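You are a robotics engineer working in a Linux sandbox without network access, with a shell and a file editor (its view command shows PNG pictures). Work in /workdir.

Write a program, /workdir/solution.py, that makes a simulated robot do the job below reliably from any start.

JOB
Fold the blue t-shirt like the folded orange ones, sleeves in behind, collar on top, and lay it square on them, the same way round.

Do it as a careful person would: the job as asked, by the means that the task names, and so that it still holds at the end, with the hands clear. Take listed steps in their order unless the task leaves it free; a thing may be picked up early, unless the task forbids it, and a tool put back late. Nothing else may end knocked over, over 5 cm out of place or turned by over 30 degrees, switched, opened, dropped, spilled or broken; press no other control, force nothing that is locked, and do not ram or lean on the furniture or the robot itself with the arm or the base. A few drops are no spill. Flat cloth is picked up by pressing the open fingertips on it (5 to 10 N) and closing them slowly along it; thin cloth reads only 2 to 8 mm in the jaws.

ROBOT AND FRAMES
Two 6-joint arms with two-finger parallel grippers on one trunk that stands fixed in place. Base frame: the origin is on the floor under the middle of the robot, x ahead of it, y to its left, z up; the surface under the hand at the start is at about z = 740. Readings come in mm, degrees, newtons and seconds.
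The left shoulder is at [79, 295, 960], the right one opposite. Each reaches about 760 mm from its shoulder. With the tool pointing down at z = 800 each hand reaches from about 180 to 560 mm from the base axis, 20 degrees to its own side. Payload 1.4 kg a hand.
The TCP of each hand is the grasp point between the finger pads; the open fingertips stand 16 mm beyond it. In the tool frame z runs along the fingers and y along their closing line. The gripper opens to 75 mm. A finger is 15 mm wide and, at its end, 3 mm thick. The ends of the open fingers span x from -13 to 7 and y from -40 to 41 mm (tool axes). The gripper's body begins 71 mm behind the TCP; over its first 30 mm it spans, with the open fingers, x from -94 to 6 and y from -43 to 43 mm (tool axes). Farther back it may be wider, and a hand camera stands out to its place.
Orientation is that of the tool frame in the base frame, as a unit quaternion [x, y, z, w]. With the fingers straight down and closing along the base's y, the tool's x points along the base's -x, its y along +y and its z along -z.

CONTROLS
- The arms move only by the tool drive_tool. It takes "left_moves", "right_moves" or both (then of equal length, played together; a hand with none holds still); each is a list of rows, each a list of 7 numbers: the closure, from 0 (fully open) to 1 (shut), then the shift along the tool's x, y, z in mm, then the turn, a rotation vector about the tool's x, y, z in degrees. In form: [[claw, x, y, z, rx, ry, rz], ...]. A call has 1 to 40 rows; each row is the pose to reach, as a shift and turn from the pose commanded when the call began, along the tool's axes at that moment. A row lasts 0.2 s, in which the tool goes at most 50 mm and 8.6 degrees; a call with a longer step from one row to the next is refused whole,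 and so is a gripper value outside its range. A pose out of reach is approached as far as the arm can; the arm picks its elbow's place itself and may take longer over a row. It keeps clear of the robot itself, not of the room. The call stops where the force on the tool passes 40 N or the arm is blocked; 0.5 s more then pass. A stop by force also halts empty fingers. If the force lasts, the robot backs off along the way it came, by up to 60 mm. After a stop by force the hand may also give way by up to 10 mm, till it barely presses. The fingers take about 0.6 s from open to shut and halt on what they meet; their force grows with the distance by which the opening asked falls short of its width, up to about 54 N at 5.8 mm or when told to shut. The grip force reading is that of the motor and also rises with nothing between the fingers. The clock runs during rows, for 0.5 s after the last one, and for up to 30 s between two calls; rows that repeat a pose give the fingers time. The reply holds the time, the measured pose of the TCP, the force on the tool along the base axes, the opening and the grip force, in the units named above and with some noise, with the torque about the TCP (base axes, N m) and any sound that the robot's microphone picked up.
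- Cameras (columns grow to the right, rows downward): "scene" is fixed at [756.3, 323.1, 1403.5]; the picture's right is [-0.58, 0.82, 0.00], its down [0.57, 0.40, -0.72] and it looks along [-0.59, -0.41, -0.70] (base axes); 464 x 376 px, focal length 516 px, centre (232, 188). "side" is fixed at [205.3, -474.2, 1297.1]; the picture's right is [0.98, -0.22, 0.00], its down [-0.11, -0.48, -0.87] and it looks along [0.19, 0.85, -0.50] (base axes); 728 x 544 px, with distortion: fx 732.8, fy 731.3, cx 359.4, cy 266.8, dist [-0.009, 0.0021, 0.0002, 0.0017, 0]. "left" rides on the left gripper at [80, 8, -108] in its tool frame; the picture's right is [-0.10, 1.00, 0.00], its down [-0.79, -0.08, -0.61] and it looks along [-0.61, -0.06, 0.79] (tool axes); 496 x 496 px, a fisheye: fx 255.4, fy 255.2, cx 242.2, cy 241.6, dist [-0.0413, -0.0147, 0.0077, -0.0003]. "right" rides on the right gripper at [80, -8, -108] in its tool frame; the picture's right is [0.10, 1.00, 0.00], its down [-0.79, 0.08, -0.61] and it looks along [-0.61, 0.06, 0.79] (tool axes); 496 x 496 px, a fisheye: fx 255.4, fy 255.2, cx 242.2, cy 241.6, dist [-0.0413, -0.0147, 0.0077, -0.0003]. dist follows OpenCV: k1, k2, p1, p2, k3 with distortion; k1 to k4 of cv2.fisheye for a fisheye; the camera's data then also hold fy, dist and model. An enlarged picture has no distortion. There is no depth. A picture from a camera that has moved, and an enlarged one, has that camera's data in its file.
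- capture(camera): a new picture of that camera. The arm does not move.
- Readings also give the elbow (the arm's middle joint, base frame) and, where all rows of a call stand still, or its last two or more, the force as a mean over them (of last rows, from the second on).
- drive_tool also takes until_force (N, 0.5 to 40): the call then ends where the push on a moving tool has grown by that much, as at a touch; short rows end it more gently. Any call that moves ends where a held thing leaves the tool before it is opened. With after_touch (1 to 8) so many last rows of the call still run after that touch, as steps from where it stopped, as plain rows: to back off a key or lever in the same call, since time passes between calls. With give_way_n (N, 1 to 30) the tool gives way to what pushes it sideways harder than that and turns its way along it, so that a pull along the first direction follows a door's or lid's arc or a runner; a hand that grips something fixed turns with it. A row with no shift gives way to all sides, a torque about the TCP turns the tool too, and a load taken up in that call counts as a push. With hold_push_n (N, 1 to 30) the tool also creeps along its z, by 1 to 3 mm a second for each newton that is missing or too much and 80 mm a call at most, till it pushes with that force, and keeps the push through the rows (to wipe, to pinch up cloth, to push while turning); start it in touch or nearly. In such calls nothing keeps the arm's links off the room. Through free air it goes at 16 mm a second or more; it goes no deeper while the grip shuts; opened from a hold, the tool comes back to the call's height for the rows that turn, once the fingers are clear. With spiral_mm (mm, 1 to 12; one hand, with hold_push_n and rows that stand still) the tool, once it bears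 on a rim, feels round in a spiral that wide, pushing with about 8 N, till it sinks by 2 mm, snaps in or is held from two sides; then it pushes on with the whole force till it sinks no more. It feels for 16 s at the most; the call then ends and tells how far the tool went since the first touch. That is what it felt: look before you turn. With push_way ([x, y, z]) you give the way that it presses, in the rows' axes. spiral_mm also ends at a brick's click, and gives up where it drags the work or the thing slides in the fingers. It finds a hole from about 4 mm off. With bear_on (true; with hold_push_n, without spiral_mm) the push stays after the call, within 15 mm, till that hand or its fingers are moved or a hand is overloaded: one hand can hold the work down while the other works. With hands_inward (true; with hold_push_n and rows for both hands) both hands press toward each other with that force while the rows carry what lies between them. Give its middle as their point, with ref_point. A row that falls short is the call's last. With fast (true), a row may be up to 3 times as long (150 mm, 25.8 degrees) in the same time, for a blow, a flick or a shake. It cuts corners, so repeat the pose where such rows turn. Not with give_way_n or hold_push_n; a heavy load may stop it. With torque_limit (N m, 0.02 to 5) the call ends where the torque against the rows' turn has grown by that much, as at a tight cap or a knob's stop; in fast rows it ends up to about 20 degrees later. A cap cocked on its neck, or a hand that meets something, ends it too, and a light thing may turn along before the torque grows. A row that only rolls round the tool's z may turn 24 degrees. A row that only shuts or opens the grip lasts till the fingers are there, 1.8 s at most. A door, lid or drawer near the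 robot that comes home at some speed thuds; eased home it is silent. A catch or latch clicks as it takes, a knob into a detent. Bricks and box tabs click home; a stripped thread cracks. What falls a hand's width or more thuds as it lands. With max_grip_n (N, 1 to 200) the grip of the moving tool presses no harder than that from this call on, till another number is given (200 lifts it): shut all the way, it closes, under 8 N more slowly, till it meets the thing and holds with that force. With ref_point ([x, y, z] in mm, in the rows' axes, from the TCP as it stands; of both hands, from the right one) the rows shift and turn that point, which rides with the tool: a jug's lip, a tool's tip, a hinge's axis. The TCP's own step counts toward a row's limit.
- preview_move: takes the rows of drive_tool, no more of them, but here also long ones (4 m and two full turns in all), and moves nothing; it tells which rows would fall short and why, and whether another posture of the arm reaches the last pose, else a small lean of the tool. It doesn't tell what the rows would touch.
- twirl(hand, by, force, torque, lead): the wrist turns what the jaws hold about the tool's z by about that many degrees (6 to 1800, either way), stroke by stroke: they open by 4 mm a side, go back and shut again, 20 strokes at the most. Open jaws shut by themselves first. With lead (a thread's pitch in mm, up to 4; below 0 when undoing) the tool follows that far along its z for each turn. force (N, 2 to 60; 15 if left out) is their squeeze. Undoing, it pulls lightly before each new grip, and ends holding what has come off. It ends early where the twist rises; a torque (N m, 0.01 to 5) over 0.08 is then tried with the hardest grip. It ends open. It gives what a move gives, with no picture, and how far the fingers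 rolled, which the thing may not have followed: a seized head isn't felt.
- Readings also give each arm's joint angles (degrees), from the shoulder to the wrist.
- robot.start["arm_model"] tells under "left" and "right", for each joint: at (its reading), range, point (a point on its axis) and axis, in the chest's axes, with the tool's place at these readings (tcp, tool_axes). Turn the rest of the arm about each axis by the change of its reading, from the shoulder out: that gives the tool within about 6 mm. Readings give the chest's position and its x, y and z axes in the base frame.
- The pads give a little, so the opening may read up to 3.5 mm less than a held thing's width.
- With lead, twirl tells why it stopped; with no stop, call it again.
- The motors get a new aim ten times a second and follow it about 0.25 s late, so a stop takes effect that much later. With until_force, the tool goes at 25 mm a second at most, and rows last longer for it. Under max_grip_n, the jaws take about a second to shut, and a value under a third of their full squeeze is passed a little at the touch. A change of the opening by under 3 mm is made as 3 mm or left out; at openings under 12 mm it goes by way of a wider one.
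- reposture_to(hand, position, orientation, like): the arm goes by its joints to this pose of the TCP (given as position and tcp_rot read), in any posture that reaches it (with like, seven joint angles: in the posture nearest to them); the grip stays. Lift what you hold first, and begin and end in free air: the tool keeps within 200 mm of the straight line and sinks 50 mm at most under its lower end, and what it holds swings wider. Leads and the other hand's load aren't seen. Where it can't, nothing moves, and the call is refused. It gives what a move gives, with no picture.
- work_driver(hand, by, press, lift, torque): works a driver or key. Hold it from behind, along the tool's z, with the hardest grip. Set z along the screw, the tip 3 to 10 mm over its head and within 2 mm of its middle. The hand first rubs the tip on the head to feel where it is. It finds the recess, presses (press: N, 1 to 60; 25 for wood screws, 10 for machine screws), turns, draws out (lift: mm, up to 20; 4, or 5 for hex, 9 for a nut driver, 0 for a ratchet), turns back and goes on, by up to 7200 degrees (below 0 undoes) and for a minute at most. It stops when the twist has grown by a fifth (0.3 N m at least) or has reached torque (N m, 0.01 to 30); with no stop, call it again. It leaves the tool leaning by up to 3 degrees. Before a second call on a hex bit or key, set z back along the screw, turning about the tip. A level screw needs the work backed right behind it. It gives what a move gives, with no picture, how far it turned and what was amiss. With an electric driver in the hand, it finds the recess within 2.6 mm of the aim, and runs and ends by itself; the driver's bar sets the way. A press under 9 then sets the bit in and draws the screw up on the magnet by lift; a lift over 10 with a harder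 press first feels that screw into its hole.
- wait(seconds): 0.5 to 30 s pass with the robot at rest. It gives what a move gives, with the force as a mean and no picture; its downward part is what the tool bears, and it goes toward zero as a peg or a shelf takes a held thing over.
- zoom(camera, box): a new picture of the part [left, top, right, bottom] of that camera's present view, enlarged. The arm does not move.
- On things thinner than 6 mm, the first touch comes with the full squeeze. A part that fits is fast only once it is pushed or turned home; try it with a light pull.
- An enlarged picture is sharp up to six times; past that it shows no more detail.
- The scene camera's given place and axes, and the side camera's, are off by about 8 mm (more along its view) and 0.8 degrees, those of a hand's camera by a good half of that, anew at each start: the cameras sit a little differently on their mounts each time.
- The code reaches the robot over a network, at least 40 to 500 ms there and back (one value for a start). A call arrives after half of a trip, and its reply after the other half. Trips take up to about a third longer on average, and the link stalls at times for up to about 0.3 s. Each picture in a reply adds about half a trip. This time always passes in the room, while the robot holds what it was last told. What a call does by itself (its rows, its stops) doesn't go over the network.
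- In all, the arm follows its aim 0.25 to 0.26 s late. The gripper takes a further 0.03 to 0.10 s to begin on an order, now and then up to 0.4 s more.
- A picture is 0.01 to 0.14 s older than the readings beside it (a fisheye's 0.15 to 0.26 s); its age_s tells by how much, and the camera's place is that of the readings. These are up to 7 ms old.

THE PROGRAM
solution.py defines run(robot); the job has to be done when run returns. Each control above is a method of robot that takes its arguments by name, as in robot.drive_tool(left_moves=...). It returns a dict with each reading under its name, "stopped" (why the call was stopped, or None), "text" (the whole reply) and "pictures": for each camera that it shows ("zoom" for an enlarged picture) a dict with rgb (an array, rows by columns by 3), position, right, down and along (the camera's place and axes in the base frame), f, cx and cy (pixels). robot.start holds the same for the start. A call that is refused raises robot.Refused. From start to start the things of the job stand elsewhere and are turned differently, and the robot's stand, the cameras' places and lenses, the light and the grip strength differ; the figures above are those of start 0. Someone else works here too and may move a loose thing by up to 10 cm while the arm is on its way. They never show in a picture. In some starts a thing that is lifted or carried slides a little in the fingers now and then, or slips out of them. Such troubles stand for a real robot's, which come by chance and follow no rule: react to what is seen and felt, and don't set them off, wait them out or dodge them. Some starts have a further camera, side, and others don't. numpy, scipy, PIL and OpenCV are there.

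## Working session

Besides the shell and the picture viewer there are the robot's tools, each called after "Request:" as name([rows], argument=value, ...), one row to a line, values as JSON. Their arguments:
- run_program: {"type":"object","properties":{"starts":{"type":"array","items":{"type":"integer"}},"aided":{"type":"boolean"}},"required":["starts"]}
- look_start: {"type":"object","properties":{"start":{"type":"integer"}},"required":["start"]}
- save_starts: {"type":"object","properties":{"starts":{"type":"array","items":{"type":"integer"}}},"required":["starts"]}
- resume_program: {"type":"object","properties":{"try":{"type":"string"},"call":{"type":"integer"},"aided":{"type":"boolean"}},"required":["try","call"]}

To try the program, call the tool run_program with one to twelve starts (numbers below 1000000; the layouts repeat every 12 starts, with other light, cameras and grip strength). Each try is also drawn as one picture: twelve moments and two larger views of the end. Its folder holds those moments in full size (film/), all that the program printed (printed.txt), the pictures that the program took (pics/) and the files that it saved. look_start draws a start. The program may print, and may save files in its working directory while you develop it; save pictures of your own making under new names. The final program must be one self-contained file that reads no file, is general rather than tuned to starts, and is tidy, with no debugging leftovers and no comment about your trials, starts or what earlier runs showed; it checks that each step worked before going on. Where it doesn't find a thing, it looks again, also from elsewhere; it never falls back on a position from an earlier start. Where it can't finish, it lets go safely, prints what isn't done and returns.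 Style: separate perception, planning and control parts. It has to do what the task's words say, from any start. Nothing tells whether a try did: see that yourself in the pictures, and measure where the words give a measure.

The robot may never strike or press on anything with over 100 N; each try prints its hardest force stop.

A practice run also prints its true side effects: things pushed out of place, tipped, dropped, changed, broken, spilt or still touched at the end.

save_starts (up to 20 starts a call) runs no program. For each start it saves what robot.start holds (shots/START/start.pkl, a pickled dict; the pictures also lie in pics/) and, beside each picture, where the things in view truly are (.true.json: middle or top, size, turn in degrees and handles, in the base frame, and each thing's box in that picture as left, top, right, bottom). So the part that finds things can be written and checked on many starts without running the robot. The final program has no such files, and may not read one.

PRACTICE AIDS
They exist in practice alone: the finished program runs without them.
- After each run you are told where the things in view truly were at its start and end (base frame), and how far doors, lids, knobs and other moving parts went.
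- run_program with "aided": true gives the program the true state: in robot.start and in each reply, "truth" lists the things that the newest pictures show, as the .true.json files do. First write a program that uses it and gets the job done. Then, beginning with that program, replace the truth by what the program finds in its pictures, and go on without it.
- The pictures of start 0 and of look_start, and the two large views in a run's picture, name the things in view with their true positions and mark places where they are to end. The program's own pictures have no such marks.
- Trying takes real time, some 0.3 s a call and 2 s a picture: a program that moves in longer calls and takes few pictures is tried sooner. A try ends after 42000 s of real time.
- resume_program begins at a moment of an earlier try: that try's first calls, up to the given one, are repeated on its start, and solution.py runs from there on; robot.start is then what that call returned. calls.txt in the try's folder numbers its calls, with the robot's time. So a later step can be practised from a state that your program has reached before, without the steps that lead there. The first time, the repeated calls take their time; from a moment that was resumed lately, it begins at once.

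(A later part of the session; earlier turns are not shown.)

```bash
cd /workdir; cat src/f_pile.py; cat src/e_legs.py
```

```text
# ======================================================================================
# Planning: pushing the pile to where both hands reach over it, and back
# ======================================================================================

FINGER_FACE = 7.0  # from the fingertips' middle to their flat side
SHOVE_LAG, DRAG_LAG = 12.0, 25.0  # how far the pile trails the hand's aim
FRICTION_RADII = np.array([75.0, 115.0])  # between which the pile's friction on the table acts
BLIND_STROKE = 120.0  # how far a hand that does not steer may move the pile before the next look
SHELF = Rectangle((SHELF_LOW + SHELF_HIGH)[:2] / 2, 0.0, *(SHELF_HIGH - SHELF_LOW)[:2])


def cheapest(costs, extra, limit=200):
    """The index at which the costs, with an `extra` cost that is dear to reckon, are least, and that total."""
    best = (int(np.argmin(costs)), np.inf)
    for index in np.argsort(costs)[:limit]:
        if costs[index] >= best[1]:
            break
        best = min(best, (index, costs[index] + extra(index)), key=lambda found: found[1])
    return best


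def overhang(table, points, margin=10.0):
    return (np.maximum(table.outside(points) + margin, 0) / 50) ** 2


def crowding(boxes, other, margin=25.0):
    corners = other.corners().reshape(4, *[1] * np.ndim(boxes.angle), 2)
    gap = np.minimum(other.outside(boxes.corners()).min(0), boxes.outside(corners).min(0))
    return (np.maximum(margin - np.minimum(gap, other.outside(boxes.centre)), 0) / 16) ** 2


def misplacement(boxes, home):
    """One where the boxes are as far from home as they may be left."""
    return np.hypot(norm(boxes.centre - home.centre) / 28, wrap(boxes.angle - home.angle) / 17)


def leading_with(box, turn):
    """The box as it is moved: its length runs toward the edge that lies `turn` (quarter turns, in degrees) from its top."""
    sides = (box.width, box.length) if turn % 180 else (box.length, box.width)
    return Rectangle(box.centre, box.angle + turn, *sides)


def shoved(box, drift, bend, run):
    """Where a box gets to on an arc that sets off `drift` beside its length and curves by `bend` radians a mm."""
    turn = np.degrees(bend * run)
    chord = run * np.sinc(turn / 360)
    return replace(box, centre=box.centre + chord[..., None] * heading(box.angle + drift + turn / 2), angle=box.angle + turn)


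@dataclass(frozen=True)
class Pusher:
    """A way to push the pile by its side: with both fingers, which steer, or with a leaning tip, which reaches farther."""
    hand: str
    width: float
    tilt: float
    lean: float
    cost: float

    lag, run_up = SHOVE_LAG, RUN_UP

    @property
    def steers(self):
        return not self.lean

    def seat(self, box):
        """How far ahead of the moving box's middle the fingertips are."""
        return -box.length / 2 - FINGER_FACE

    def poses(self, places, ways):
        yaws = natural_yaw(self.hand, places, ways + 180)
        off = outward(self.hand, places) - yaws
        if self.lean:
            yaws = yaws + np.sign(off) * np.clip(abs(off) - 105, 0, 35)
        return np.stack(np.broadcast_arrays(*np.moveaxis(at_height(places, 0.0), -1, 0), yaws, self.tilt,
                                            self.lean * np.sign(off)), -1)


@dataclass(frozen=True)
class Dragger:
    """A way to drag the bare pile by pressing lightly on its top. It reaches farthest, but does not steer."""
    hand: str
    tilt: float
    ahead: float
    cost: float

    width, lag, run_up, steers = OPENING, DRAG_LAG, 0.0, False

    def seat(self, box):
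        return self.ahead

    def poses(self, places, ways):
        return sloping(self.hand, at_height(places, PILE_HEIGHT), outward(self.hand, places) + 0 * ways, self.tilt, 0)


PUSHERS = [Pusher(hand, *kind) for hand in HANDS for kind in
           ((OPENING, -14, 0, 0.0), (OPENING, -8, 0, 0.4), (0, -12, 10, 1.0), (0, -12, 22, 1.5), (0, -12, 33, 3.0))]
DRAGGERS = [Dragger(hand, tilt, ahead, cost - ahead / 100) for hand in HANDS
            for tilt, cost in ((15, 4.5), (45, 4.5), (55, 6.5)) for ahead in (-50, 0, 50)]


@functools.lru_cache(None)
def pushing_reach(calibration, pusher):
    return Reach(Space(calibration), pusher.hand, lambda places, ways: [pusher.poses(places, ways)])


@dataclass
class Shove:
    """A push that moves the pile toward its edge at `turn`, acting `offset` left of its middle."""
    pile: Rectangle
    turn: float
    pusher: Pusher
    offset: float
    drift: float
    bend: float
    run: float

    def _after(self, run):
        return shoved(leading_with(self.pile, self.turn), self.drift, self.bend, run)

    @property
    def stroke(self):
        return self.run if self.pusher.steers else self.run / np.ceil(self.run / BLIND_STROKE)

    @property
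    def goal(self):
        return leading_with(self._after(self.run), -self.turn)

    @property
    def end(self):
        return leading_with(self._after(self.stroke), -self.turn)

    @property
    def poses(self):
        boxes = self._after(np.linspace(0, self.stroke + self.pusher.lag, int(self.stroke / 40) + 2))
        return self.pusher.poses(boxes.point(self.pusher.seat(boxes), self.offset), boxes.angle)


class PileMover:
    """Finds a short series of pushes that leaves the pile well placed."""

    DRIFT, BEND, RUN = np.meshgrid(np.arange(-18.0, 19, 6), np.linspace(-1 / 180, 1 / 180, 15), np.arange(0.0, 620, 15))

    def __init__(self, calibration, pushers, depth):
        self.calibration, self.pushers, self.depth = calibration, pushers, depth

    def _efforts(self, pile, turn, garment):
        """Where each arc takes the pile and what it costs, and a function that gives the shove along one of them."""
        boxes = shoved(leading_with(pile, turn), self.DRIFT, self.BEND, self.RUN)
        first, acts = boxes.pick(np.s_[:, :, :1]), -np.multiply.outer(FRICTION_RADII ** 2, self.BEND[..., :1])
        ways, costs = [], []
        for pusher in self.pushers:
            reach, seat = pushing_reach(self.calibration, pusher), pusher.seat(boxes)
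            for shift in (-22, 0, 22) if pusher.steers else (0,):
                offset = acts.mean(0) + shift + seat * np.sin(np.radians(self.DRIFT[..., :1]))
                landing = first.point(seat - pusher.run_up, offset[..., None])
                room = reach.cost(landing, first.angle) + (100 * (garment.outside(landing) < 45) if garment else 0)
                room += 100 * (abs(offset) > boxes.width / 2 - 25 - pusher.width / 2) + 100 * (self.calibration.table.outside(landing) > -8)
                if room.min() < 1.5:
                    room = np.maximum.accumulate(np.maximum(reach.cost(boxes.point(seat, offset[..., None]), boxes.angle), room), -1)
                steering = (((acts - acts.mean(0) - shift) / 30) ** 4).max(0) if pusher.steers else 0.3 * self.RUN / BLIND_STROKE
                ways.append((pusher, offset))
                costs.append(np.where(room < 1.5, room + pusher.cost + steering, np.inf) + self.RUN / 300)
        costs = np.array(costs)
        trouble = (20 * overhang(self.calibration.table, boxes.corners(), 0).sum(0) + crowding(boxes, SHELF, 12)
                   + (crowding(boxes, garment) if garment else 0))
        efforts = (costs.min(0) + np.maximum.accumulate(trouble, -1) - trouble[..., :1] + np.where(self.RUN, 0.7, np.inf)
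                   + (self.DRIFT / 20) ** 2 + (self.BEND * 200) ** 2)

        def shove(index):
            arc = np.unravel_index(index, self.RUN.shape)
            pusher, offset = ways[costs[(slice(None), *arc)].argmin()]
            return Shove(pile, turn, pusher, offset[arc[:2]][0], self.DRIFT[arc], self.BEND[arc], self.RUN[arc])

        ends = leading_with(boxes, -turn)
        return replace(ends, centre=ends.centre.reshape(-1, 2), angle=ends.angle.ravel()), efforts.ravel(), shove

    def plan(self, pile, goal_cost, garment=None, extra=lambda end: 0.0):
        """The least cost of pushes and of where they leave the pile, with an `extra` cost of that place; and the pushes."""
        series = [(goal_cost(pile).item(), 0.0, pile, [])]
        front = series[:]
        for _ in range(self.depth):
            front = sorted((longer for old in front for longer in self._extended(*old[1:], goal_cost, garment, 200 // len(front))),
                           key=lambda found: found[0])
            series, front = series + front, front[:1] + front[1::len(front) // 24 + 1]
        index, cost = cheapest(np.array([found[0] for found in series]), lambda i: extra(series[i][2]), 100)
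        return cost, series[index][3]

    def _extended(self, spent, pile, shoves, goal_cost, garment, count):
        """The best ways to go on with one more push on each side, no two of which end alike."""
        for turn in (90, -90, 0, 180):
            ends, efforts, shove = self._efforts(pile, turn, garment)
            arcs = np.nonzero(efforts < 12)[0]
            totals = spent + efforts[arcs] + goal_cost(ends.pick(arcs))
            order = np.argsort(totals)
            cells = np.round(np.c_[ends.centre[arcs] / 25, ends.angle[arcs] / 8])[order]
            for k in order[np.sort(np.unique(cells, axis=0, return_index=True)[1])[:count]]:
                yield totals[k], spent + efforts[arcs[k]], ends.pick(arcs[k]), shoves + [shove(arcs[k])]

    def homing(self, pile, home, garment=None):
        return self.plan(pile, lambda piles: 2.5 * misplacement(piles, home) ** 2, garment)


# ======================================================================================
# Planning: the legs of looking, pinching, carrying and letting go
# ======================================================================================

QUICK, BRISK, GENTLE, CREEP = 470.0, 235.0, 120.0, 47.0  # mm per second
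WIDE, NARROW = 75.0, 55.0  # openings for pinching a corner and a fold
GRIP = NARROW / 2  # cloth that a pinch takes up on either side
STROKE = 35.0  # how far a hand that has let go strokes the held edge flat
CLEARANCE = 40.0  # between hanging cloth and the table
RUN_UP = 32.0  # how far from the pile a pushing hand comes down
TAUT = 10.0  # by so much the soft arms are told to spread beyond the cloth between them
FOLDED_LENGTH = 246.0
HALF_HANG = FOLDED_LENGTH - WIDE / 2
SWEEP = [(25, -15, 80, 85, 90, 0), (5, -10, 85, 80, 70, 35), (10, 30, 60, 72, 90, -35), (-10, 15, 95, 55, 110, 0),
         (-60, -14, 85, 85, 90, -15), (35, 5, 85, 78, 100, 20)]  # joint angles from which to see the whole table


def survey_pose(hand, target):
    """High up and tipped so that the hand's camera has a clear view of the table toward `target`."""
    turn = min(-SIDE[hand] * outward(hand, target), 34.0)
    return pose_at(hand, np.array([turn, -16.0, 85.0, 85.0, 90.0, 0.0]))


def parked(hand):
    """Out of the other arm's way."""
    return survey_pose(hand, shoulder(hand)[:2] + heading(15 * SIDE[hand]))


def overlook_pose(space, hand, target):
    """The pose from which the hand's camera sees all round `target` clear of the fingers, and most steeply."""
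    way = outward(hand, target)
    radii, heights, tilts = (a.ravel() for a in np.meshgrid(np.arange(150, 620, 25), np.arange(180, 470, 40),
                                                            np.arange(0, 61, 10)))
    poses = sloping(hand, at_height(shoulder(hand)[:2] + radii[:, None] * heading(way), heights), way, tilts, 0)
    (seat, lens), axes = space.calibration.mounts[hand], axes_of(poses)
    lenses = (poses[:, :3] + axes @ seat)[:, None]
    rays = at_height(Rectangle(target, way, 350, 350).corners(), PILE_HEIGHT) - lenses
    seen = rays @ axes @ lens
    down = np.degrees(np.arctan2(seen[..., 1], seen[..., 2]))
    at_shelf = lenses + rays * (SHELF_HIGH[2] - lenses[..., 2:]) / rays[..., 2:]
    behind_shelf = np.minimum(SHELF_HIGH - at_shelf, at_shelf - SHELF_LOW)[..., :2].min(-1)
    costs = (np.maximum(abs(down + 28) - 20, 0).max(1) + 10 * unit(rays.mean(1))[:, 2]
             + np.maximum(behind_shelf, 0).max(1) / 4 + np.maximum(6 - space.room(hand, poses)[0].min(-1), 0) ** 2)
    return poses[costs.argmin()]


@dataclass
class Span:
    """The line between the hands, or many such: its middle, the way it faces, its length and the hands' yaws on it."""
    middle: np.ndarray
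    angle: float
    gap: float
    yaws: tuple = (0.0, 0.0)
    limit: float = 105.0  # how far a hand's yaw follows the line, from the way its arm points
    floor: float = 0.0  # the height of what lies under it
    tilts: tuple = (0.0, 0.0)  # of the hands, as they pinched
    toes: tuple = None  # of hands that face each other: by so much more they slope aloft, to keep the cloth from flaring

    @classmethod
    def between(cls, left, right):
        return cls((left + right) / 2, bearing(left - right) - 90, norm(left - right))

    @classmethod
    def held_by(cls, poses):
        span = cls.between(*(poses[hand][:2] for hand in HANDS))
        return replace(span, yaws=tuple(poses[hand][YAW] - span.angle for hand in HANDS),
                       tilts=tuple(poses[hand][TILT] for hand in HANDS))

    @property
    def skews(self):
        """By how much each hand's fingers are turned from the line, their inner side ahead."""
        return wrap(np.add(self.yaws, 90), 180) * [1, -1]

    def place(self, hand, ahead=0.0):
        out = heading(self.angle)
        return self.middle + np.asarray(ahead)[..., None] * out + SIDE[hand] * self.gap / 2 * left_of(out)

    def moved(self, ahead=0.0, wider=0.0):
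        return replace(self, middle=self.middle + ahead * heading(self.angle), gap=self.gap + wider)

    def pick(self, index):
        return replace(self, middle=self.middle[index], angle=self.angle[index])

    def poses(self, space, height):
        places = [self.place(hand) for hand in HANDS]
        yaws = [natural_yaw(hand, place, self.angle + yaw, self.limit) for hand, place, yaw in zip(HANDS, places, self.yaws)]
        if self.toes is not None:
            toes = np.clip((height - 50) / 110, 0, 1) * np.sin(np.radians(self.yaws)) * self.toes * [-1, 1]
            return space.settle_both(places, self.floor + height, yaws, self.tilts + toes)
        return {hand: space.settle(hand, place, self.floor + height, yaw) for hand, place, yaw in zip(HANDS, places, yaws)}


def withdrawn(hand, pose, rise):
    """Higher by `rise`, and nearer to the shoulder if the arm is stretched."""
    out = pose[:2] - shoulder(hand)[:2]
    return pose + np.r_[-unit(out) * np.clip(norm(out) - 480, 0, rise), rise, 0, 0, 0]


def add_touch(route, poses, width, hover=100.0):
    """Down onto the cloth with open jaws, and press."""
    route.jaws(poses, width)
    route.move({hand: lifted(pose, hover) for hand, pose in poses.items()}, QUICK)
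    route.move({hand: lifted(pose, 30) for hand, pose in poses.items()}, BRISK)
    route.move(poses, CREEP, exact=True)
    for share in (0.5, 1.0):
        route.jaws(poses, width, share * PINCH_FORCE)
        route.pause(1)


def add_pinch(route, poses, width, slide=(0.0, 0.0)):
    """Press and shut, sliding by `slide` to end at the poses. A hand that the other arm reaches over comes in low."""
    slide = np.r_[slide, 0, 0, 0, 0]
    starts = {hand: pose - slide for hand, pose in poses.items()}
    if len(poses) > 1 and arms_gap(*(route.space.room(hand, starts[hand])[1] for hand in HANDS)) < 45:
        near, far = sorted(HANDS, key=lambda hand: poses[hand][0])
        aside = starts[near] + [-10, 120 * SIDE[near], 0, 0, 0, 0]
        route.jaws(HANDS, width)
        route.move({near: lifted(aside, 130), far: lifted(starts[far], 150)}, QUICK)
        route.move({near: lifted(aside, 60), far: lifted(starts[far], 90)}, BRISK)
        add_touch(route, starts, width, 45.0)
    else:
        add_touch(route, starts, width)
    for step in range(5):
        route.jaws(poses, width * (1 - step / 4), PINCH_FORCE + 0.5 * (step % 2))
        route.move({hand: pose + slide * min(step + 1, 4) / 4 for hand, pose in starts.items()}, exact=True)
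    route.pause(1)
    route.jaws(poses, 0.0)


def add_second_bite(route, hands):
    """These jaws smooth out what they have pinched, press harder and shut again."""
    for share in (0.3, 0.6, 1.0, 1.0, 0.75, 0.5, 0.25, 0.0, 0.0):
        route.jaws(HANDS, 0.0, FIRM_FORCE)
        route.jaws(hands, share * WIDE, FIRM_FORCE)
        route.pause(1)


def add_lift(route, height, wider=-4.0, toes=None):
    """Straight up with what both hands have pinched."""
    held = replace(Span.held_by({hand: route.end(hand) for hand in HANDS}), limit=180.0, toes=toes).moved(wider=wider)
    route.move({hand: placed(route.end(hand), held.place(hand), route.end(hand)[2] - TABLE_Z + 60) for hand in HANDS}, BRISK)
    route.move(held.poses(route.space, height), BRISK)


def add_carry(route, span, height, speed):
    """Bring what both hands have lifted to `span`, turning it on the way."""
    start, low = Span.held_by({hand: route.end(hand) for hand in HANDS}), route.end("left")[2] - TABLE_Z
    end = Span.held_by(span.poses(route.space, height))
    turn = wrap(end.angle - start.angle)
    rolls = np.add(end.yaws, end.angle) - np.add(start.yaws, start.angle) - turn
    for share in (0.25, 0.5, 0.75, 1.0):
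        now = Span(start.middle + share * (span.middle - start.middle), start.angle + share * turn, span.gap,
                   start.yaws + share * rolls, 180.0, tilts=start.tilts + share * np.subtract(end.tilts, start.tilts),
                   toes=None if span.toes is None else (0.0, 0.0))
        route.move(now.poses(route.space, low + (span.floor + height - low) * min(1.5 * share, 1)), speed)


def add_hanging(route, lay, height):
    """Lift the pinched shirt till it hangs free over the middle of its lay; returns the span there."""
    add_lift(route, 80)
    span = replace(lay.span.moved(0.45 * lay.travel), gap=route.gap)
    add_carry(route, span, height, QUICK)
    return span


def add_shakes(route, span, height, count=2):
    here = span.poses(route.space, height)
    for ahead in (55, -55) * count:
        route.move({hand: placed(here[hand], span.place(hand, ahead), height) for hand in HANDS}, 600.0)


def add_lay(route, span, travel, hang, rest, clearance=CLEARANCE, stroke=STROKE):
    """Let the hanging cloth's end touch down `travel` ahead of `span`, draw it out from there and let go."""
    way = np.sign(travel)
    route.move(span.moved(travel).poses(route.space, hang + clearance), 1.5 * BRISK)
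    route.pause(2)
    for ahead, height, speed in ((travel, hang, 200), (travel - 80 * way, hang - 50, 200), (55 * way, 50, 215), (0, rest, GENTLE)):
        route.move(span.moved(ahead).poses(route.space, height), speed)
    add_release(route, HANDS, -way * heading(span.angle), stroke)


def add_spreading(route, lay, hold):
    """Bring the hanging shirt to where its lay begins, and lay it out."""
    add_carry(route, lay.span.moved(lay.travel), hold.hang + CLEARANCE, 1.5 * BRISK)
    add_lay(route, lay.span, lay.travel, hold.hang, 8 if hold.lengthwise else 13, stroke=hold.stroke)


def add_tuck(route, span, way):
    """Raise the pinched fold toward the body, which lies `way` of it, till the wing hangs; then lay it on the wing."""
    for ahead, height, speed in ((23, 75, BRISK), (73, 140, BRISK), (154, 176, BRISK), (154, 176, 0), (154, 136, BRISK),
                                 (48, 48, 190), (-2, 10, GENTLE)):
        if speed:
            route.move(span.moved(way * ahead, 12).poses(route.space, height), speed)
        else:
            route.pause(2)
    add_release(route, HANDS, -way * heading(span.angle))


def add_halving(route, lay):
    """Lift the strip by its middle and lay it down doubled."""
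    add_lift(route, HALF_HANG - 10, TAUT, lay.span.toes)
    add_carry(route, lay.span.moved(lay.travel), HALF_HANG + 30, BRISK)
    add_lay(route, lay.span, lay.travel, HALF_HANG, 15, 30)


def add_stacking(route, held, lay, hang):
    """Peel the folded shirt off the table by its fold, and lay it on the pile, its collar first."""
    for ahead, height in ((15, 55), (70, 130), (130, hang - 15)):
        route.move(held.moved(ahead, TAUT).poses(route.space, height), BRISK)
    add_carry(route, lay.span.moved(lay.travel - 20), hang + 25, BRISK)
    add_lay(route, lay.span, lay.travel, hang, 15, 15)


def backed(pose):
    """The pose of a shoving hand before it meets the pile."""
    return pose + np.concatenate([RUN_UP * heading(pose[..., YAW]), 0 * pose[..., 2:]], -1)


def add_probe(route, hand, pose, width):
    """One hand comes down at the pose and presses there, while the other keeps out of the way."""
    route.jaws([hand], width)
    route.swing({hand: route.space.settle(hand, pose[:2], 130, pose[YAW]), OTHER[hand]: parked(OTHER[hand])}, QUICK)
    add_touch(route, {hand: pose}, width, 45.0)


def add_shove(route, hand, poses):
    """The fingers skim the table, push the pile's lowest shirt through the poses and draw back."""
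    route.move({hand: backed(poses[0])}, CREEP, exact=True)
    for pose in poses:
        route.move({hand: pose}, 70.0, exact=True)
    route.pause(2)
    last = backed(poses[-1]) + [0, 0, 0, 0, 6, 0]
    route.move({hand: lifted(last, 10)}, GENTLE)
    route.move({hand: route.space.settle(hand, last[:2], 130, last[YAW])}, BRISK)


def add_drag(route, hand, poses):
    """The open fingers press lightly on the pile's top and take it along through the poses."""
    add_probe(route, hand, poses[0], OPENING)
    route.jaws([hand], OPENING, DRAG_FORCE)
    route.pause(2)
    for pose in poses:
        route.move({hand: pose}, 70.0)
    route.pause(2)
    route.jaws([hand], OPENING)
    route.shift([hand], [0, 0, 50], BRISK)
    route.move({hand: withdrawn(hand, route.end(hand), 60)}, BRISK)


def add_tow(route, hand, stops):
    """Draw the pinched edge through `stops`, each a place, a height and the way in which the edge then leads."""
    yaw = route.end(hand)[YAW] - stops[0][2]
    for place, height, way in stops[1:]:
        route.move({hand: route.space.settle(hand, place, height, natural_yaw(hand, place, yaw + way, 105))}, 140.0)
    add_release(route, [hand], heading(stops[-1][2]))


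def add_release(route, hands, away, stroke=STROKE, width=40.0):
    """Open so that the inner finger stays put, and stroke the held edge down with it."""
    for opening, slide in ((0.0, width / 4), (width / 2, width / 4), (width, 0.0)):
        route.jaws(hands, opening)
        route.shift(hands, np.r_[slide * away, 0])
    route.shift(hands, np.r_[stroke * away, 0], 2 * CREEP)
    route.shift(hands, [0, 0, 30], BRISK)
    route.move({hand: withdrawn(hand, route.end(hand), 60) for hand in hands}, 1.5 * BRISK)


def add_plain_lay(route, lay):
    """Both hands lay down what hangs from them, turned as suits their arms."""
    span = replace(lay.span, gap=route.gap, limit=0.0)
    add_carry(route, span.moved(0.6 * lay.travel), 470, BRISK)
    add_lay(route, span, lay.travel - 30, 420, 13)


def add_lowering(route, hand, span):
    """One hand, alone with the hanging shirt, draws it down along the span so that each hand can reach one end."""
    route.jaws([OTHER[hand]], OPENING)
    route.move({OTHER[hand]: parked(OTHER[hand])}, QUICK)
    far, near = span.place(OTHER[hand], 70), span.place(hand, 70)
    for place, height, speed in ((route.end(hand)[:2], 400, BRISK), (far, 470, BRISK), (far, 400, BRISK),
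                                 (near + 40 * unit(far - near), 60, BRISK), (near, 25, GENTLE)):
        out = place - shoulder(hand)[:2]
        place = shoulder(hand)[:2] + unit(out) * np.clip(norm(out), 280, 590)
        route.move({hand: route.space.settle(hand, place, height, natural_yaw(hand, place, route.end(hand)[YAW], 30))}, speed)
    route.jaws([hand], OPENING)
    route.pause(2)
    route.move({hand: withdrawn(hand, route.end(hand), 100)}, BRISK)
```

```bash
cd /workdir; sed -n 1,330p src/f_steps.py
```

```text
# ======================================================================================
# Planning: where to take hold of the shirt, and where to lay it
# ======================================================================================

# Distances of the two long folds from the shirt's middle. They are made narrow, as they spread while the shirt hangs.
HEM_FOLD, TOP_FOLD = 101.0, 95.0
FOLD_CREEP = np.array([6.0, 1.0])  # as a rule, a fold that is laid down comes to lie so far inside its pinches
SEAM, SLEEVE = 153.0, 200.0  # distances of other lines by which the shirt hangs straight
WING_HANG = 240.0  # how far it then hangs below its middle
HEM_HANG = 455.0  # how far it hangs from the corners of its hem
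INSET = 20.0  # of a pinch from the cloth's edge
SIDE_INSET = 34.0  # of the pinches across the strip: they have to take the sides that are folded in
ACROSS_GAP = 120.0  # what that leaves between the hands
STACKING_COST = 1.5  # at most, for the pile to count as within reach of both hands
RETURN_COST = 4.0  # at most, for its way home to count as open
CROWDING_COST = 3.0  # at most, for it to count as out of the way
TOWING_COST = 10.0  # of a strip that has to be drawn to where both hands reach its middle
TURNABOUT_COST = 3.0  # of a shirt that has to be hung by its hem to get its collar to the other side


@dataclass
class Hold:
    """Two spots by which to hang the shirt, one for each hand."""
    kind: str
    cost: float = 0.0
    spots: np.ndarray = None
    closings: tuple = None
    upright: float = 0.0  # how surely the first spot is on the hem and the second above it; negative the other way round
    hang: float = 440.0
    body: np.ndarray = None  # in a lengthwise hold, the way from the held line to the shirt's middle
    slack: bool = True  # whether there may be cloth to pull out between the spots
    collar: str = None  # the hand at that end, if laying the shirt down makes the first long fold

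    @property
    def lengthwise(self):
        return self.kind in ("seam", "fold")

    @property
    def width(self):
        return NARROW if self.lengthwise else WIDE

    @property
    def stroke(self):
        return 0.0 if self.kind == "hem" else STROKE

    def trail(self, face_up):
        """Whether the shirt is to trail ahead of the hands (1) or toward the robot (-1), from where they have more room."""
        if self.lengthwise:
            return np.sign(self.body @ heading(Span.between(*self.spots).angle)) * (1 if face_up else -1)
        return -1 if self.kind == "hem" else 1

    @property
    def upper_hand(self):
        return "right" if self.upright > 0 else "left"

    def swapped(self):
        return replace(self, spots=self.spots[::-1], closings=self.closings[::-1], upright=-self.upright)


def along_line(kind, cost, ends, out, body, slack=True):
    """The hold at the ends of a line from the hem to the top edge, which lies `out` from the shirt's middle."""
    way = unit(ends[1] - ends[0])
    return Hold(kind, cost, ends + np.outer([INSET, -INSET], way), (bearing(way) + 90,) * 2, 1.0, WING_HANG + out, body, slack)


def lengthwise_holds(lie, creep):
    """Along a fold line or a side seam: hung from these, the rest of the shirt falls straight. A shirt that has to
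    be turned over is held near its seam, since what is outside the hands falls over its front."""
    fold = (HEM_FOLD + creep[0], TOP_FOLD + creep[1])
    lines = [(side, hem, top) for side in (1, -1) for hem in (fold[0], SEAM, max(lie.hem_corner(side) - INSET, 60))
             for top in (fold[1], SEAM, SLEEVE)]
    for side, hem, top in lines:
        ends, misses = lie.line(side * hem, side * top)
        on_fold = (hem, top) == fold
        if norm(ends[1] - ends[0]) > 280:
            cost = 1.5 * (not on_fold if lie.survey.face_up else top < SEAM) + 0.7 * (top == SLEEVE) + abs(top - hem) / 120
            cost += (np.maximum(misses - 8, 0) / [12 if on_fold else 45, 18]).sum()
            cost += 4.5 * (1 - lie.wing(side)) + max(650 - lie.trust, 0) / 150
            yield along_line("fold" if on_fold else "seam", cost, ends, (hem + 3 * top) / 4, -side * lie.spread.across,
                             misses.max() > 15 or not on_fold)


def flank_holds(survey, laid):
    """A shirt that was laid down by its hem lies narrow, with its side seams running on from where it was held. Its
    shoulders may be too near to be pinched at their very edge."""
    doubt = np.interp(survey.area, [105e3, 125e3], [1.5, 0.0])
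    for (end, other), inward, short in itertools.product((laid.ends, laid.ends[::-1]), (0.0, 25.0), (0.0, 20.0, 45.0, 70.0)):
        way = unit(400 * laid.trail + inward * unit(other - end))
        ends = end + (survey.shape.stretch(end, way) - [0, short])[:, None] * way
        if norm(ends[1] - ends[0]) > 280:
            cost = 1.5 + doubt + inward / 50 + short / 50 + max(370 - norm(ends[1] - ends[0]), 0) / 40
            yield along_line("seam", cost, ends, SEAM, unit(other - end))


def corner_hold(kind, cost, corners, upright=0.0):
    return Hold(kind, cost, np.array([corner.tip + 26 * corner.inward for corner in corners]),
                tuple(bearing(corner.inward) + 90 for corner in corners), upright)


def hem_holds(survey, laid):
    """By both corners of the hem: from there all of the shirt falls open. A corner that was held may only look like one."""
    for corners in itertools.permutations(survey.corners(), 2):
        doubt = hem_doubt(survey, *corners)
        if laid:
            doubt += (1.5 if laid.kind == "outline" else 0.5) * sum(laid.depth(corner.tip) < 90 for corner in corners)
        if doubt < 8:
            yield replace(corner_hold("hem", 2.6 + doubt / 3 + max(doubt - 4, 0) / 3, corners), hang=HEM_HANG)


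def corner_worths(corners, laid):
    """How likely each corner of the outline is one of the shirt's own: it is sharp and thin, or it hung lowest."""
    worths = np.clip((np.array([corner.sharpness for corner in corners]) - 50) / 90, 0, 1)
    if laid:
        tips = np.array([corner.tip for corner in corners])
        for end, thickness in zip(laid.ends, laid.thicknesses):
            worths += (norm(tips - end) < 80) * np.interp(thickness, [4.0, 6.0], [0.2, -0.3])
        worths = np.maximum(worths, 1.3 * (laid.depth(tips) / max(laid.depth(tips).max(), 120)) ** 4)
    return worths


def corner_roles(lie, laid, tips):
    """How surely each tip is a corner of the hem, how surely a sleeve, and on which side of the shirt it is. Hung by
    its diagonal between hands wide apart, the shirt has one sleeve lowest, and far from the other."""
    depths = laid.depth(tips) if laid and laid.kind == "outline" and laid.gap > 415 else 0 * tips[:, 0]
    if depths.max() > 150 and lie.spread.score < 560:
        sides = (tips - np.mean(laid.ends, 0)) @ left_of(laid.trail)
        sleeves = (depths == depths.max()) | (laid.times_held(tips) > 0) & (sides * sides[depths.argmax()] < 0)
        return 0 * depths, 1.0 * sleeves, sides
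    own = lie.spread.own(tips)
    hems, sleeves = (lie.known * np.clip(1.4 - norm(np.c_[abs(own[:, 0]), own[:, 1]] - point) / reach, 0, 1)
                     for point, reach in ((HEM_CORNER, 80), (SLEEVE_TIP, 130)))
    return hems, sleeves, own[:, 0]


def outline_holds(lie, laid):
    """By two corners of the outline with little cloth beyond their line; best are a corner of the hem and the tip of
    the sleeve above it, or both sleeves."""
    corners, cloth = lie.survey.corners(), lie.survey.grid.points[lie.survey.mask][::9]
    tips, worths = np.array([corner.tip for corner in corners]), corner_worths(corners, laid)
    hems, sleeves, sides = corner_roles(lie, laid, tips)
    by_sleeves = np.interp(lie.survey.area, [112e3, 124e3], [-0.5, 0.8])
    for i, j in itertools.combinations(np.argsort(sleeves - hems), 2):
        apart, one_side = norm(tips[i] - tips[j]), sides[i] * sides[j] > 0
        beyond = 0.5 - abs(np.mean((cloth - tips[i]) @ left_of(tips[j] - tips[i]) > 0) - 0.5)
        cost = (np.interp(apart, [130, 230, 330, 400, 600], [9.5, 8.0, 7.0, 7.0, 7.4]) - worths[i] - worths[j]
                + (-1.2 if one_side else 1.2) * hems[i] * sleeves[j]
                + np.interp(sleeves[i] * sleeves[j], [0, 1], [3 * beyond, by_sleeves]))
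        if apart > 130:
            yield corner_hold("outline", cost, (corners[i], corners[j]), one_side * hems[i] * sleeves[j])


def possible_holds(lie, laid, creep):
    """All holds. Those along the edge that was held last cost more, as it has not been shaken out, and so do those
    at a spot that has been held time after time."""
    holds = [*outline_holds(lie, laid), *hem_holds(lie.survey, laid)]
    if laid and lie.survey.area > 105e3 and laid.kind == "hem":
        holds += flank_holds(lie.survey, laid)
    elif lie.known:
        holds += lengthwise_holds(lie, creep)
    if not laid:
        return holds
    return [replace(hold, cost=hold.cost + 1.8 * (laid.depth(hold.spots).max() < 90)
                    + 0.3 * np.square(np.maximum(laid.times_held(hold.spots) - 1, 0)).sum()) for hold in holds]


def second_fold(lie, tolerance):
    """How far out the first long fold has come to lie, and the spots and the way to the body for the second one.
    Nothing of that where the shirt does not lie well, and no second fold if the first is too far off."""
    if not (lie.known and lie.survey.face_up):
        return np.zeros(2), None
    side, heights = max((1, -1), key=lie.wing), np.linspace(40, 400, 10)
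    edge = np.array([lie.survey.shape.stretch(lie.spread.on_table((0, v)), -side * lie.spread.across)[1] for v in heights])
    weights = np.where(lie.survey.borne(lie.spread.on_table(np.c_[-side * edge, heights])), 1.0, 0.1)
    line = np.polyfit(heights, edge, 1, w=weights)
    off = np.polyval(line, [0, top_edge(TOP_FOLD)]) - [HEM_FOLD, TOP_FOLD]
    ends, misses = lie.line(*side * ([HEM_FOLD, TOP_FOLD] - off))
    flaws = [max(weights * abs(edge - np.polyval(line, heights))) / 14, lie.panel_flaw(-side * 75, side * 115) / 18,
             misses.max() / 22, (1 - lie.wing(side)) / 0.35, (PRINT_AREA - lie.survey.print_area) / 1800]
    print('flaws', np.round(flaws, 2), *np.round(off))  # DEV
    if max(flaws) > tolerance:
        return np.zeros(2), None
    spots = ends + np.outer([INSET, -INSET], unit(ends[1] - ends[0]))
    return off, (spots, -side * lie.spread.across) if max(abs(off) / [26, 17]) < tolerance else None


def cross_section(survey, box, along):
    """The span from edge to edge of the garment, `along` from its box's middle."""
    right, left = np.median([survey.shape.stretch(box.point(along + step, 0), left_of(box.along)) for step in (0, 15, 30)], 0)
    return Span(box.point(along, (right + left) / 2), box.angle, left - right)


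def across_pinch(space, span, scoop=False):
    """The cost and the poses of pinching there, the hands facing each other and a little ahead. To scoop up a fold,
    they slide onto it."""
    spots, sides = [span.place(hand) for hand in HANDS], np.array([1.0, -1.0])
    if space.calibration.table.outside(spots).max() > -20:
        return np.inf, None
    if scoop:
        return space.together(spots, span.angle + 15 * sides, 10, span.angle - 75 * sides, GRIP * heading(span.angle), (20, 20))
    return space.together(spots, span.angle + 5 * sides, 15, tilts=(20, 20))


def across_pinches(space, span, scoop=False):
    """The poses that pinch there, and then those that pinch a little off, with more room between the arms."""
    for ahead, wider in ((0, 0), (0, 8), (7, 15), (0 if scoop else -10, 15)):
        _, poses = across_pinch(space, span.moved(ahead, wider), scoop)
        if poses:
            yield poses


@functools.lru_cache(None)
def across_cost(calibration, x, y, up):
    return across_pinch(Space(calibration), Span(np.array([x, y]), up, ACROSS_GAP - 8))[0]


def halving_toes(held):
    """Hung by its middle, the strip flares toward the collar. A skew pinch narrows one half and widens the other."""
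    return np.interp(held.skews, [-10, 0, 20], [32, 24, 18])


def stacking_toes(held, chest):
    """Hung by its fold, the shirt flares beyond the width that it had at its chest; here a skew pinch narrows both halves."""
    return np.clip(np.interp(chest, [190, 240], [27, 43]) - held.skews, 0, 30)


def overreach(spans, ahead):
    """The cost of holding cloth aloft so far ahead of the spans: a stretched arm cannot turn its fingers inward."""
    return sum(np.maximum(norm(spans.place(hand, ahead) - shoulder(hand)[:2]) - 660, 0) / 55 for hand in HANDS) ** 2


def swept(spans, trail, hang):
    """The part of the table that the cloth and the fingers pass over in a lay."""
    return Rectangle(spans.moved(trail * (hang / 2 - 35)).middle, spans.angle, hang + 70, max(spans.gap, 0.85 * hang) + 50)


def trailed(way, pull, distance, box):
    """Which way a garment's edge leads once it has been drawn so far in the direction `pull`."""
    arm = box.length / 2 - GRIP / 2
    pivot = arm + (box.length ** 2 + box.width ** 2) / (13 * arm)
    return pull + 2 * np.degrees(np.arctan(np.tan(np.radians(wrap(way - pull)) / 2) * np.exp(-distance / pivot)))


@dataclass
class Lay:
    """Where the hands end when they lay the cloth, and how far ahead of that they begin."""
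    span: Span
    travel: float
    cost: float


@dataclass
class Tow:
    """One hand's pinch on an edge, and the stops through which it draws it."""
    hand: str
    pose: np.ndarray
    stops: list


class Planner:
    """Chooses poses and places so that each step is in reach and leaves the next one in reach."""

    def __init__(self, space, pile_home):
        self.space, self.table, self.pile_home = space, space.calibration.table, pile_home
        self.one_push, self.two_pushes, self.one_drag = (PileMover(space.calibration, *means)
                                                         for means in ((PUSHERS, 1), (PUSHERS, 2), (DRAGGERS, 1)))
        self.reach = functools.partial(holding_reach, space.calibration)

    def home(self):
        """A good place to lay the shirt, however it is held."""
        return self.lay(Hold("outline"), 400.0, 1)

    def fold_costs(self):
        """With the collar at either hand, the costs of making the first long fold trailing ahead and toward the robot."""
        return {hand: [self.lay(Hold("fold", hang=WING_HANG + TOP_FOLD, collar=hand), 425.0, trail).cost for trail in (1, -1)]
                for hand in HANDS}

    def collar_hand(self):
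        """The side on which the collar has to lie for the folds; as a rule that toward the robot's middle."""
        return min(HANDS, key=lambda hand: np.mean(self.fold_costs[hand]) + SIDE[hand] * self.home.span.middle[1] / 300)

    def handicap(self, hold):
        """The cost of a hold that leaves the collar on the other side."""
        return (hold.upper_hand != self.collar_hand) * abs(hold.upright) * TURNABOUT_COST * (3 if hold.kind == "fold" else 1)

    @staticmethod
    def _spans(gap, turns, step):
        angle, x, y = (a.ravel() for a in np.meshgrid(turns, np.arange(80.0, 720, step), np.arange(-640.0, 641, step)))
        return Span(np.c_[x, y], angle, gap)

    def _lay_costs(self, spans, trail, hang, yaws, give=55.0, stroke=STROKE):
        """For each span, the cost and the travel of laying there; `yaws` gives a hand's choice of yaws at a place, and
        the travel may fall short by about `give`."""
        def cost(height, ahead):
            return sum(self.reach(hand, height).cost(place, *yaws(hand, place))
                       for hand in HANDS for place in [spans.place(hand, trail * ahead)])

        travels = hang + np.array([25.0, 0, -25, -55, -90, -130])
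        starts = np.array([cost(50 * round(hang / 50 + 0.4), travel) + ((hang + 25 - travel) / give) ** 2
                           + (np.maximum(10 - SHELF.outside(spans.moved(trail * travel).middle), 0) / 60) ** 2 for travel in travels])
        cloth = Rectangle(spans.moved(trail * 0.37 * hang).middle, spans.angle, 0.84 * hang, spans.gap + 30)
        costs = cost(12, 0) + cost(12, -20 - stroke) + starts.min(0) + overhang(self.table, cloth.corners()).sum(0)
        if self.space.pile:
            costs += crowding(swept(spans, trail, hang), self.space.pile)
        return costs, trail * travels[starts.argmin(0)]

    def _pinch_costs(self, spans, *closings):
        return sum(self.reach(hand, 0).cost(place, *(closing + turn for closing in closings for turn in (90, -90)))
                   + 4 * overhang(self.table, place, 25) for hand in HANDS for place in [spans.place(hand)])

    def _sequels(self, hold, spans, trail):
        """Where the hands may pinch next after a lay at these spans, with the play that they have there and a cost."""
        if hold.kind == "hem":
            across = spans.angle + 90 * SIDE[self.collar_hand]
            return [(Span(spans.place(hand, 5 - gap / 2), across, gap), 30, (410 - gap) / 35) for hand in HANDS for gap in (410, 385, 360)]
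        if hold.kind == "seam" and self.handicap(hold):
            hem = spans.moved(wider=10).place(OTHER[hold.upper_hand], 140 * trail)
            return [(Span(hem, spans.angle + turn, 290), 60, 0.0) for turn in (90, -90)]
        if hold.lengthwise:
            beyond = hold.hang - SLEEVE_TIP[0] + TOP_FOLD - (15 if hold.collar else 0)
            return [(spans.moved(trail * beyond, 425 - spans.gap), 0, 0.0)]
        return [(spans.moved(trail * 300, 320 - spans.gap), 60, 0.0)]

    def lay(self, hold, gap, trail):
        """Where to lay the held shirt so that the hold which is likely to follow is in reach."""
        spans = self._spans(gap, np.arange(-60.0, 61, 5), 20)
```

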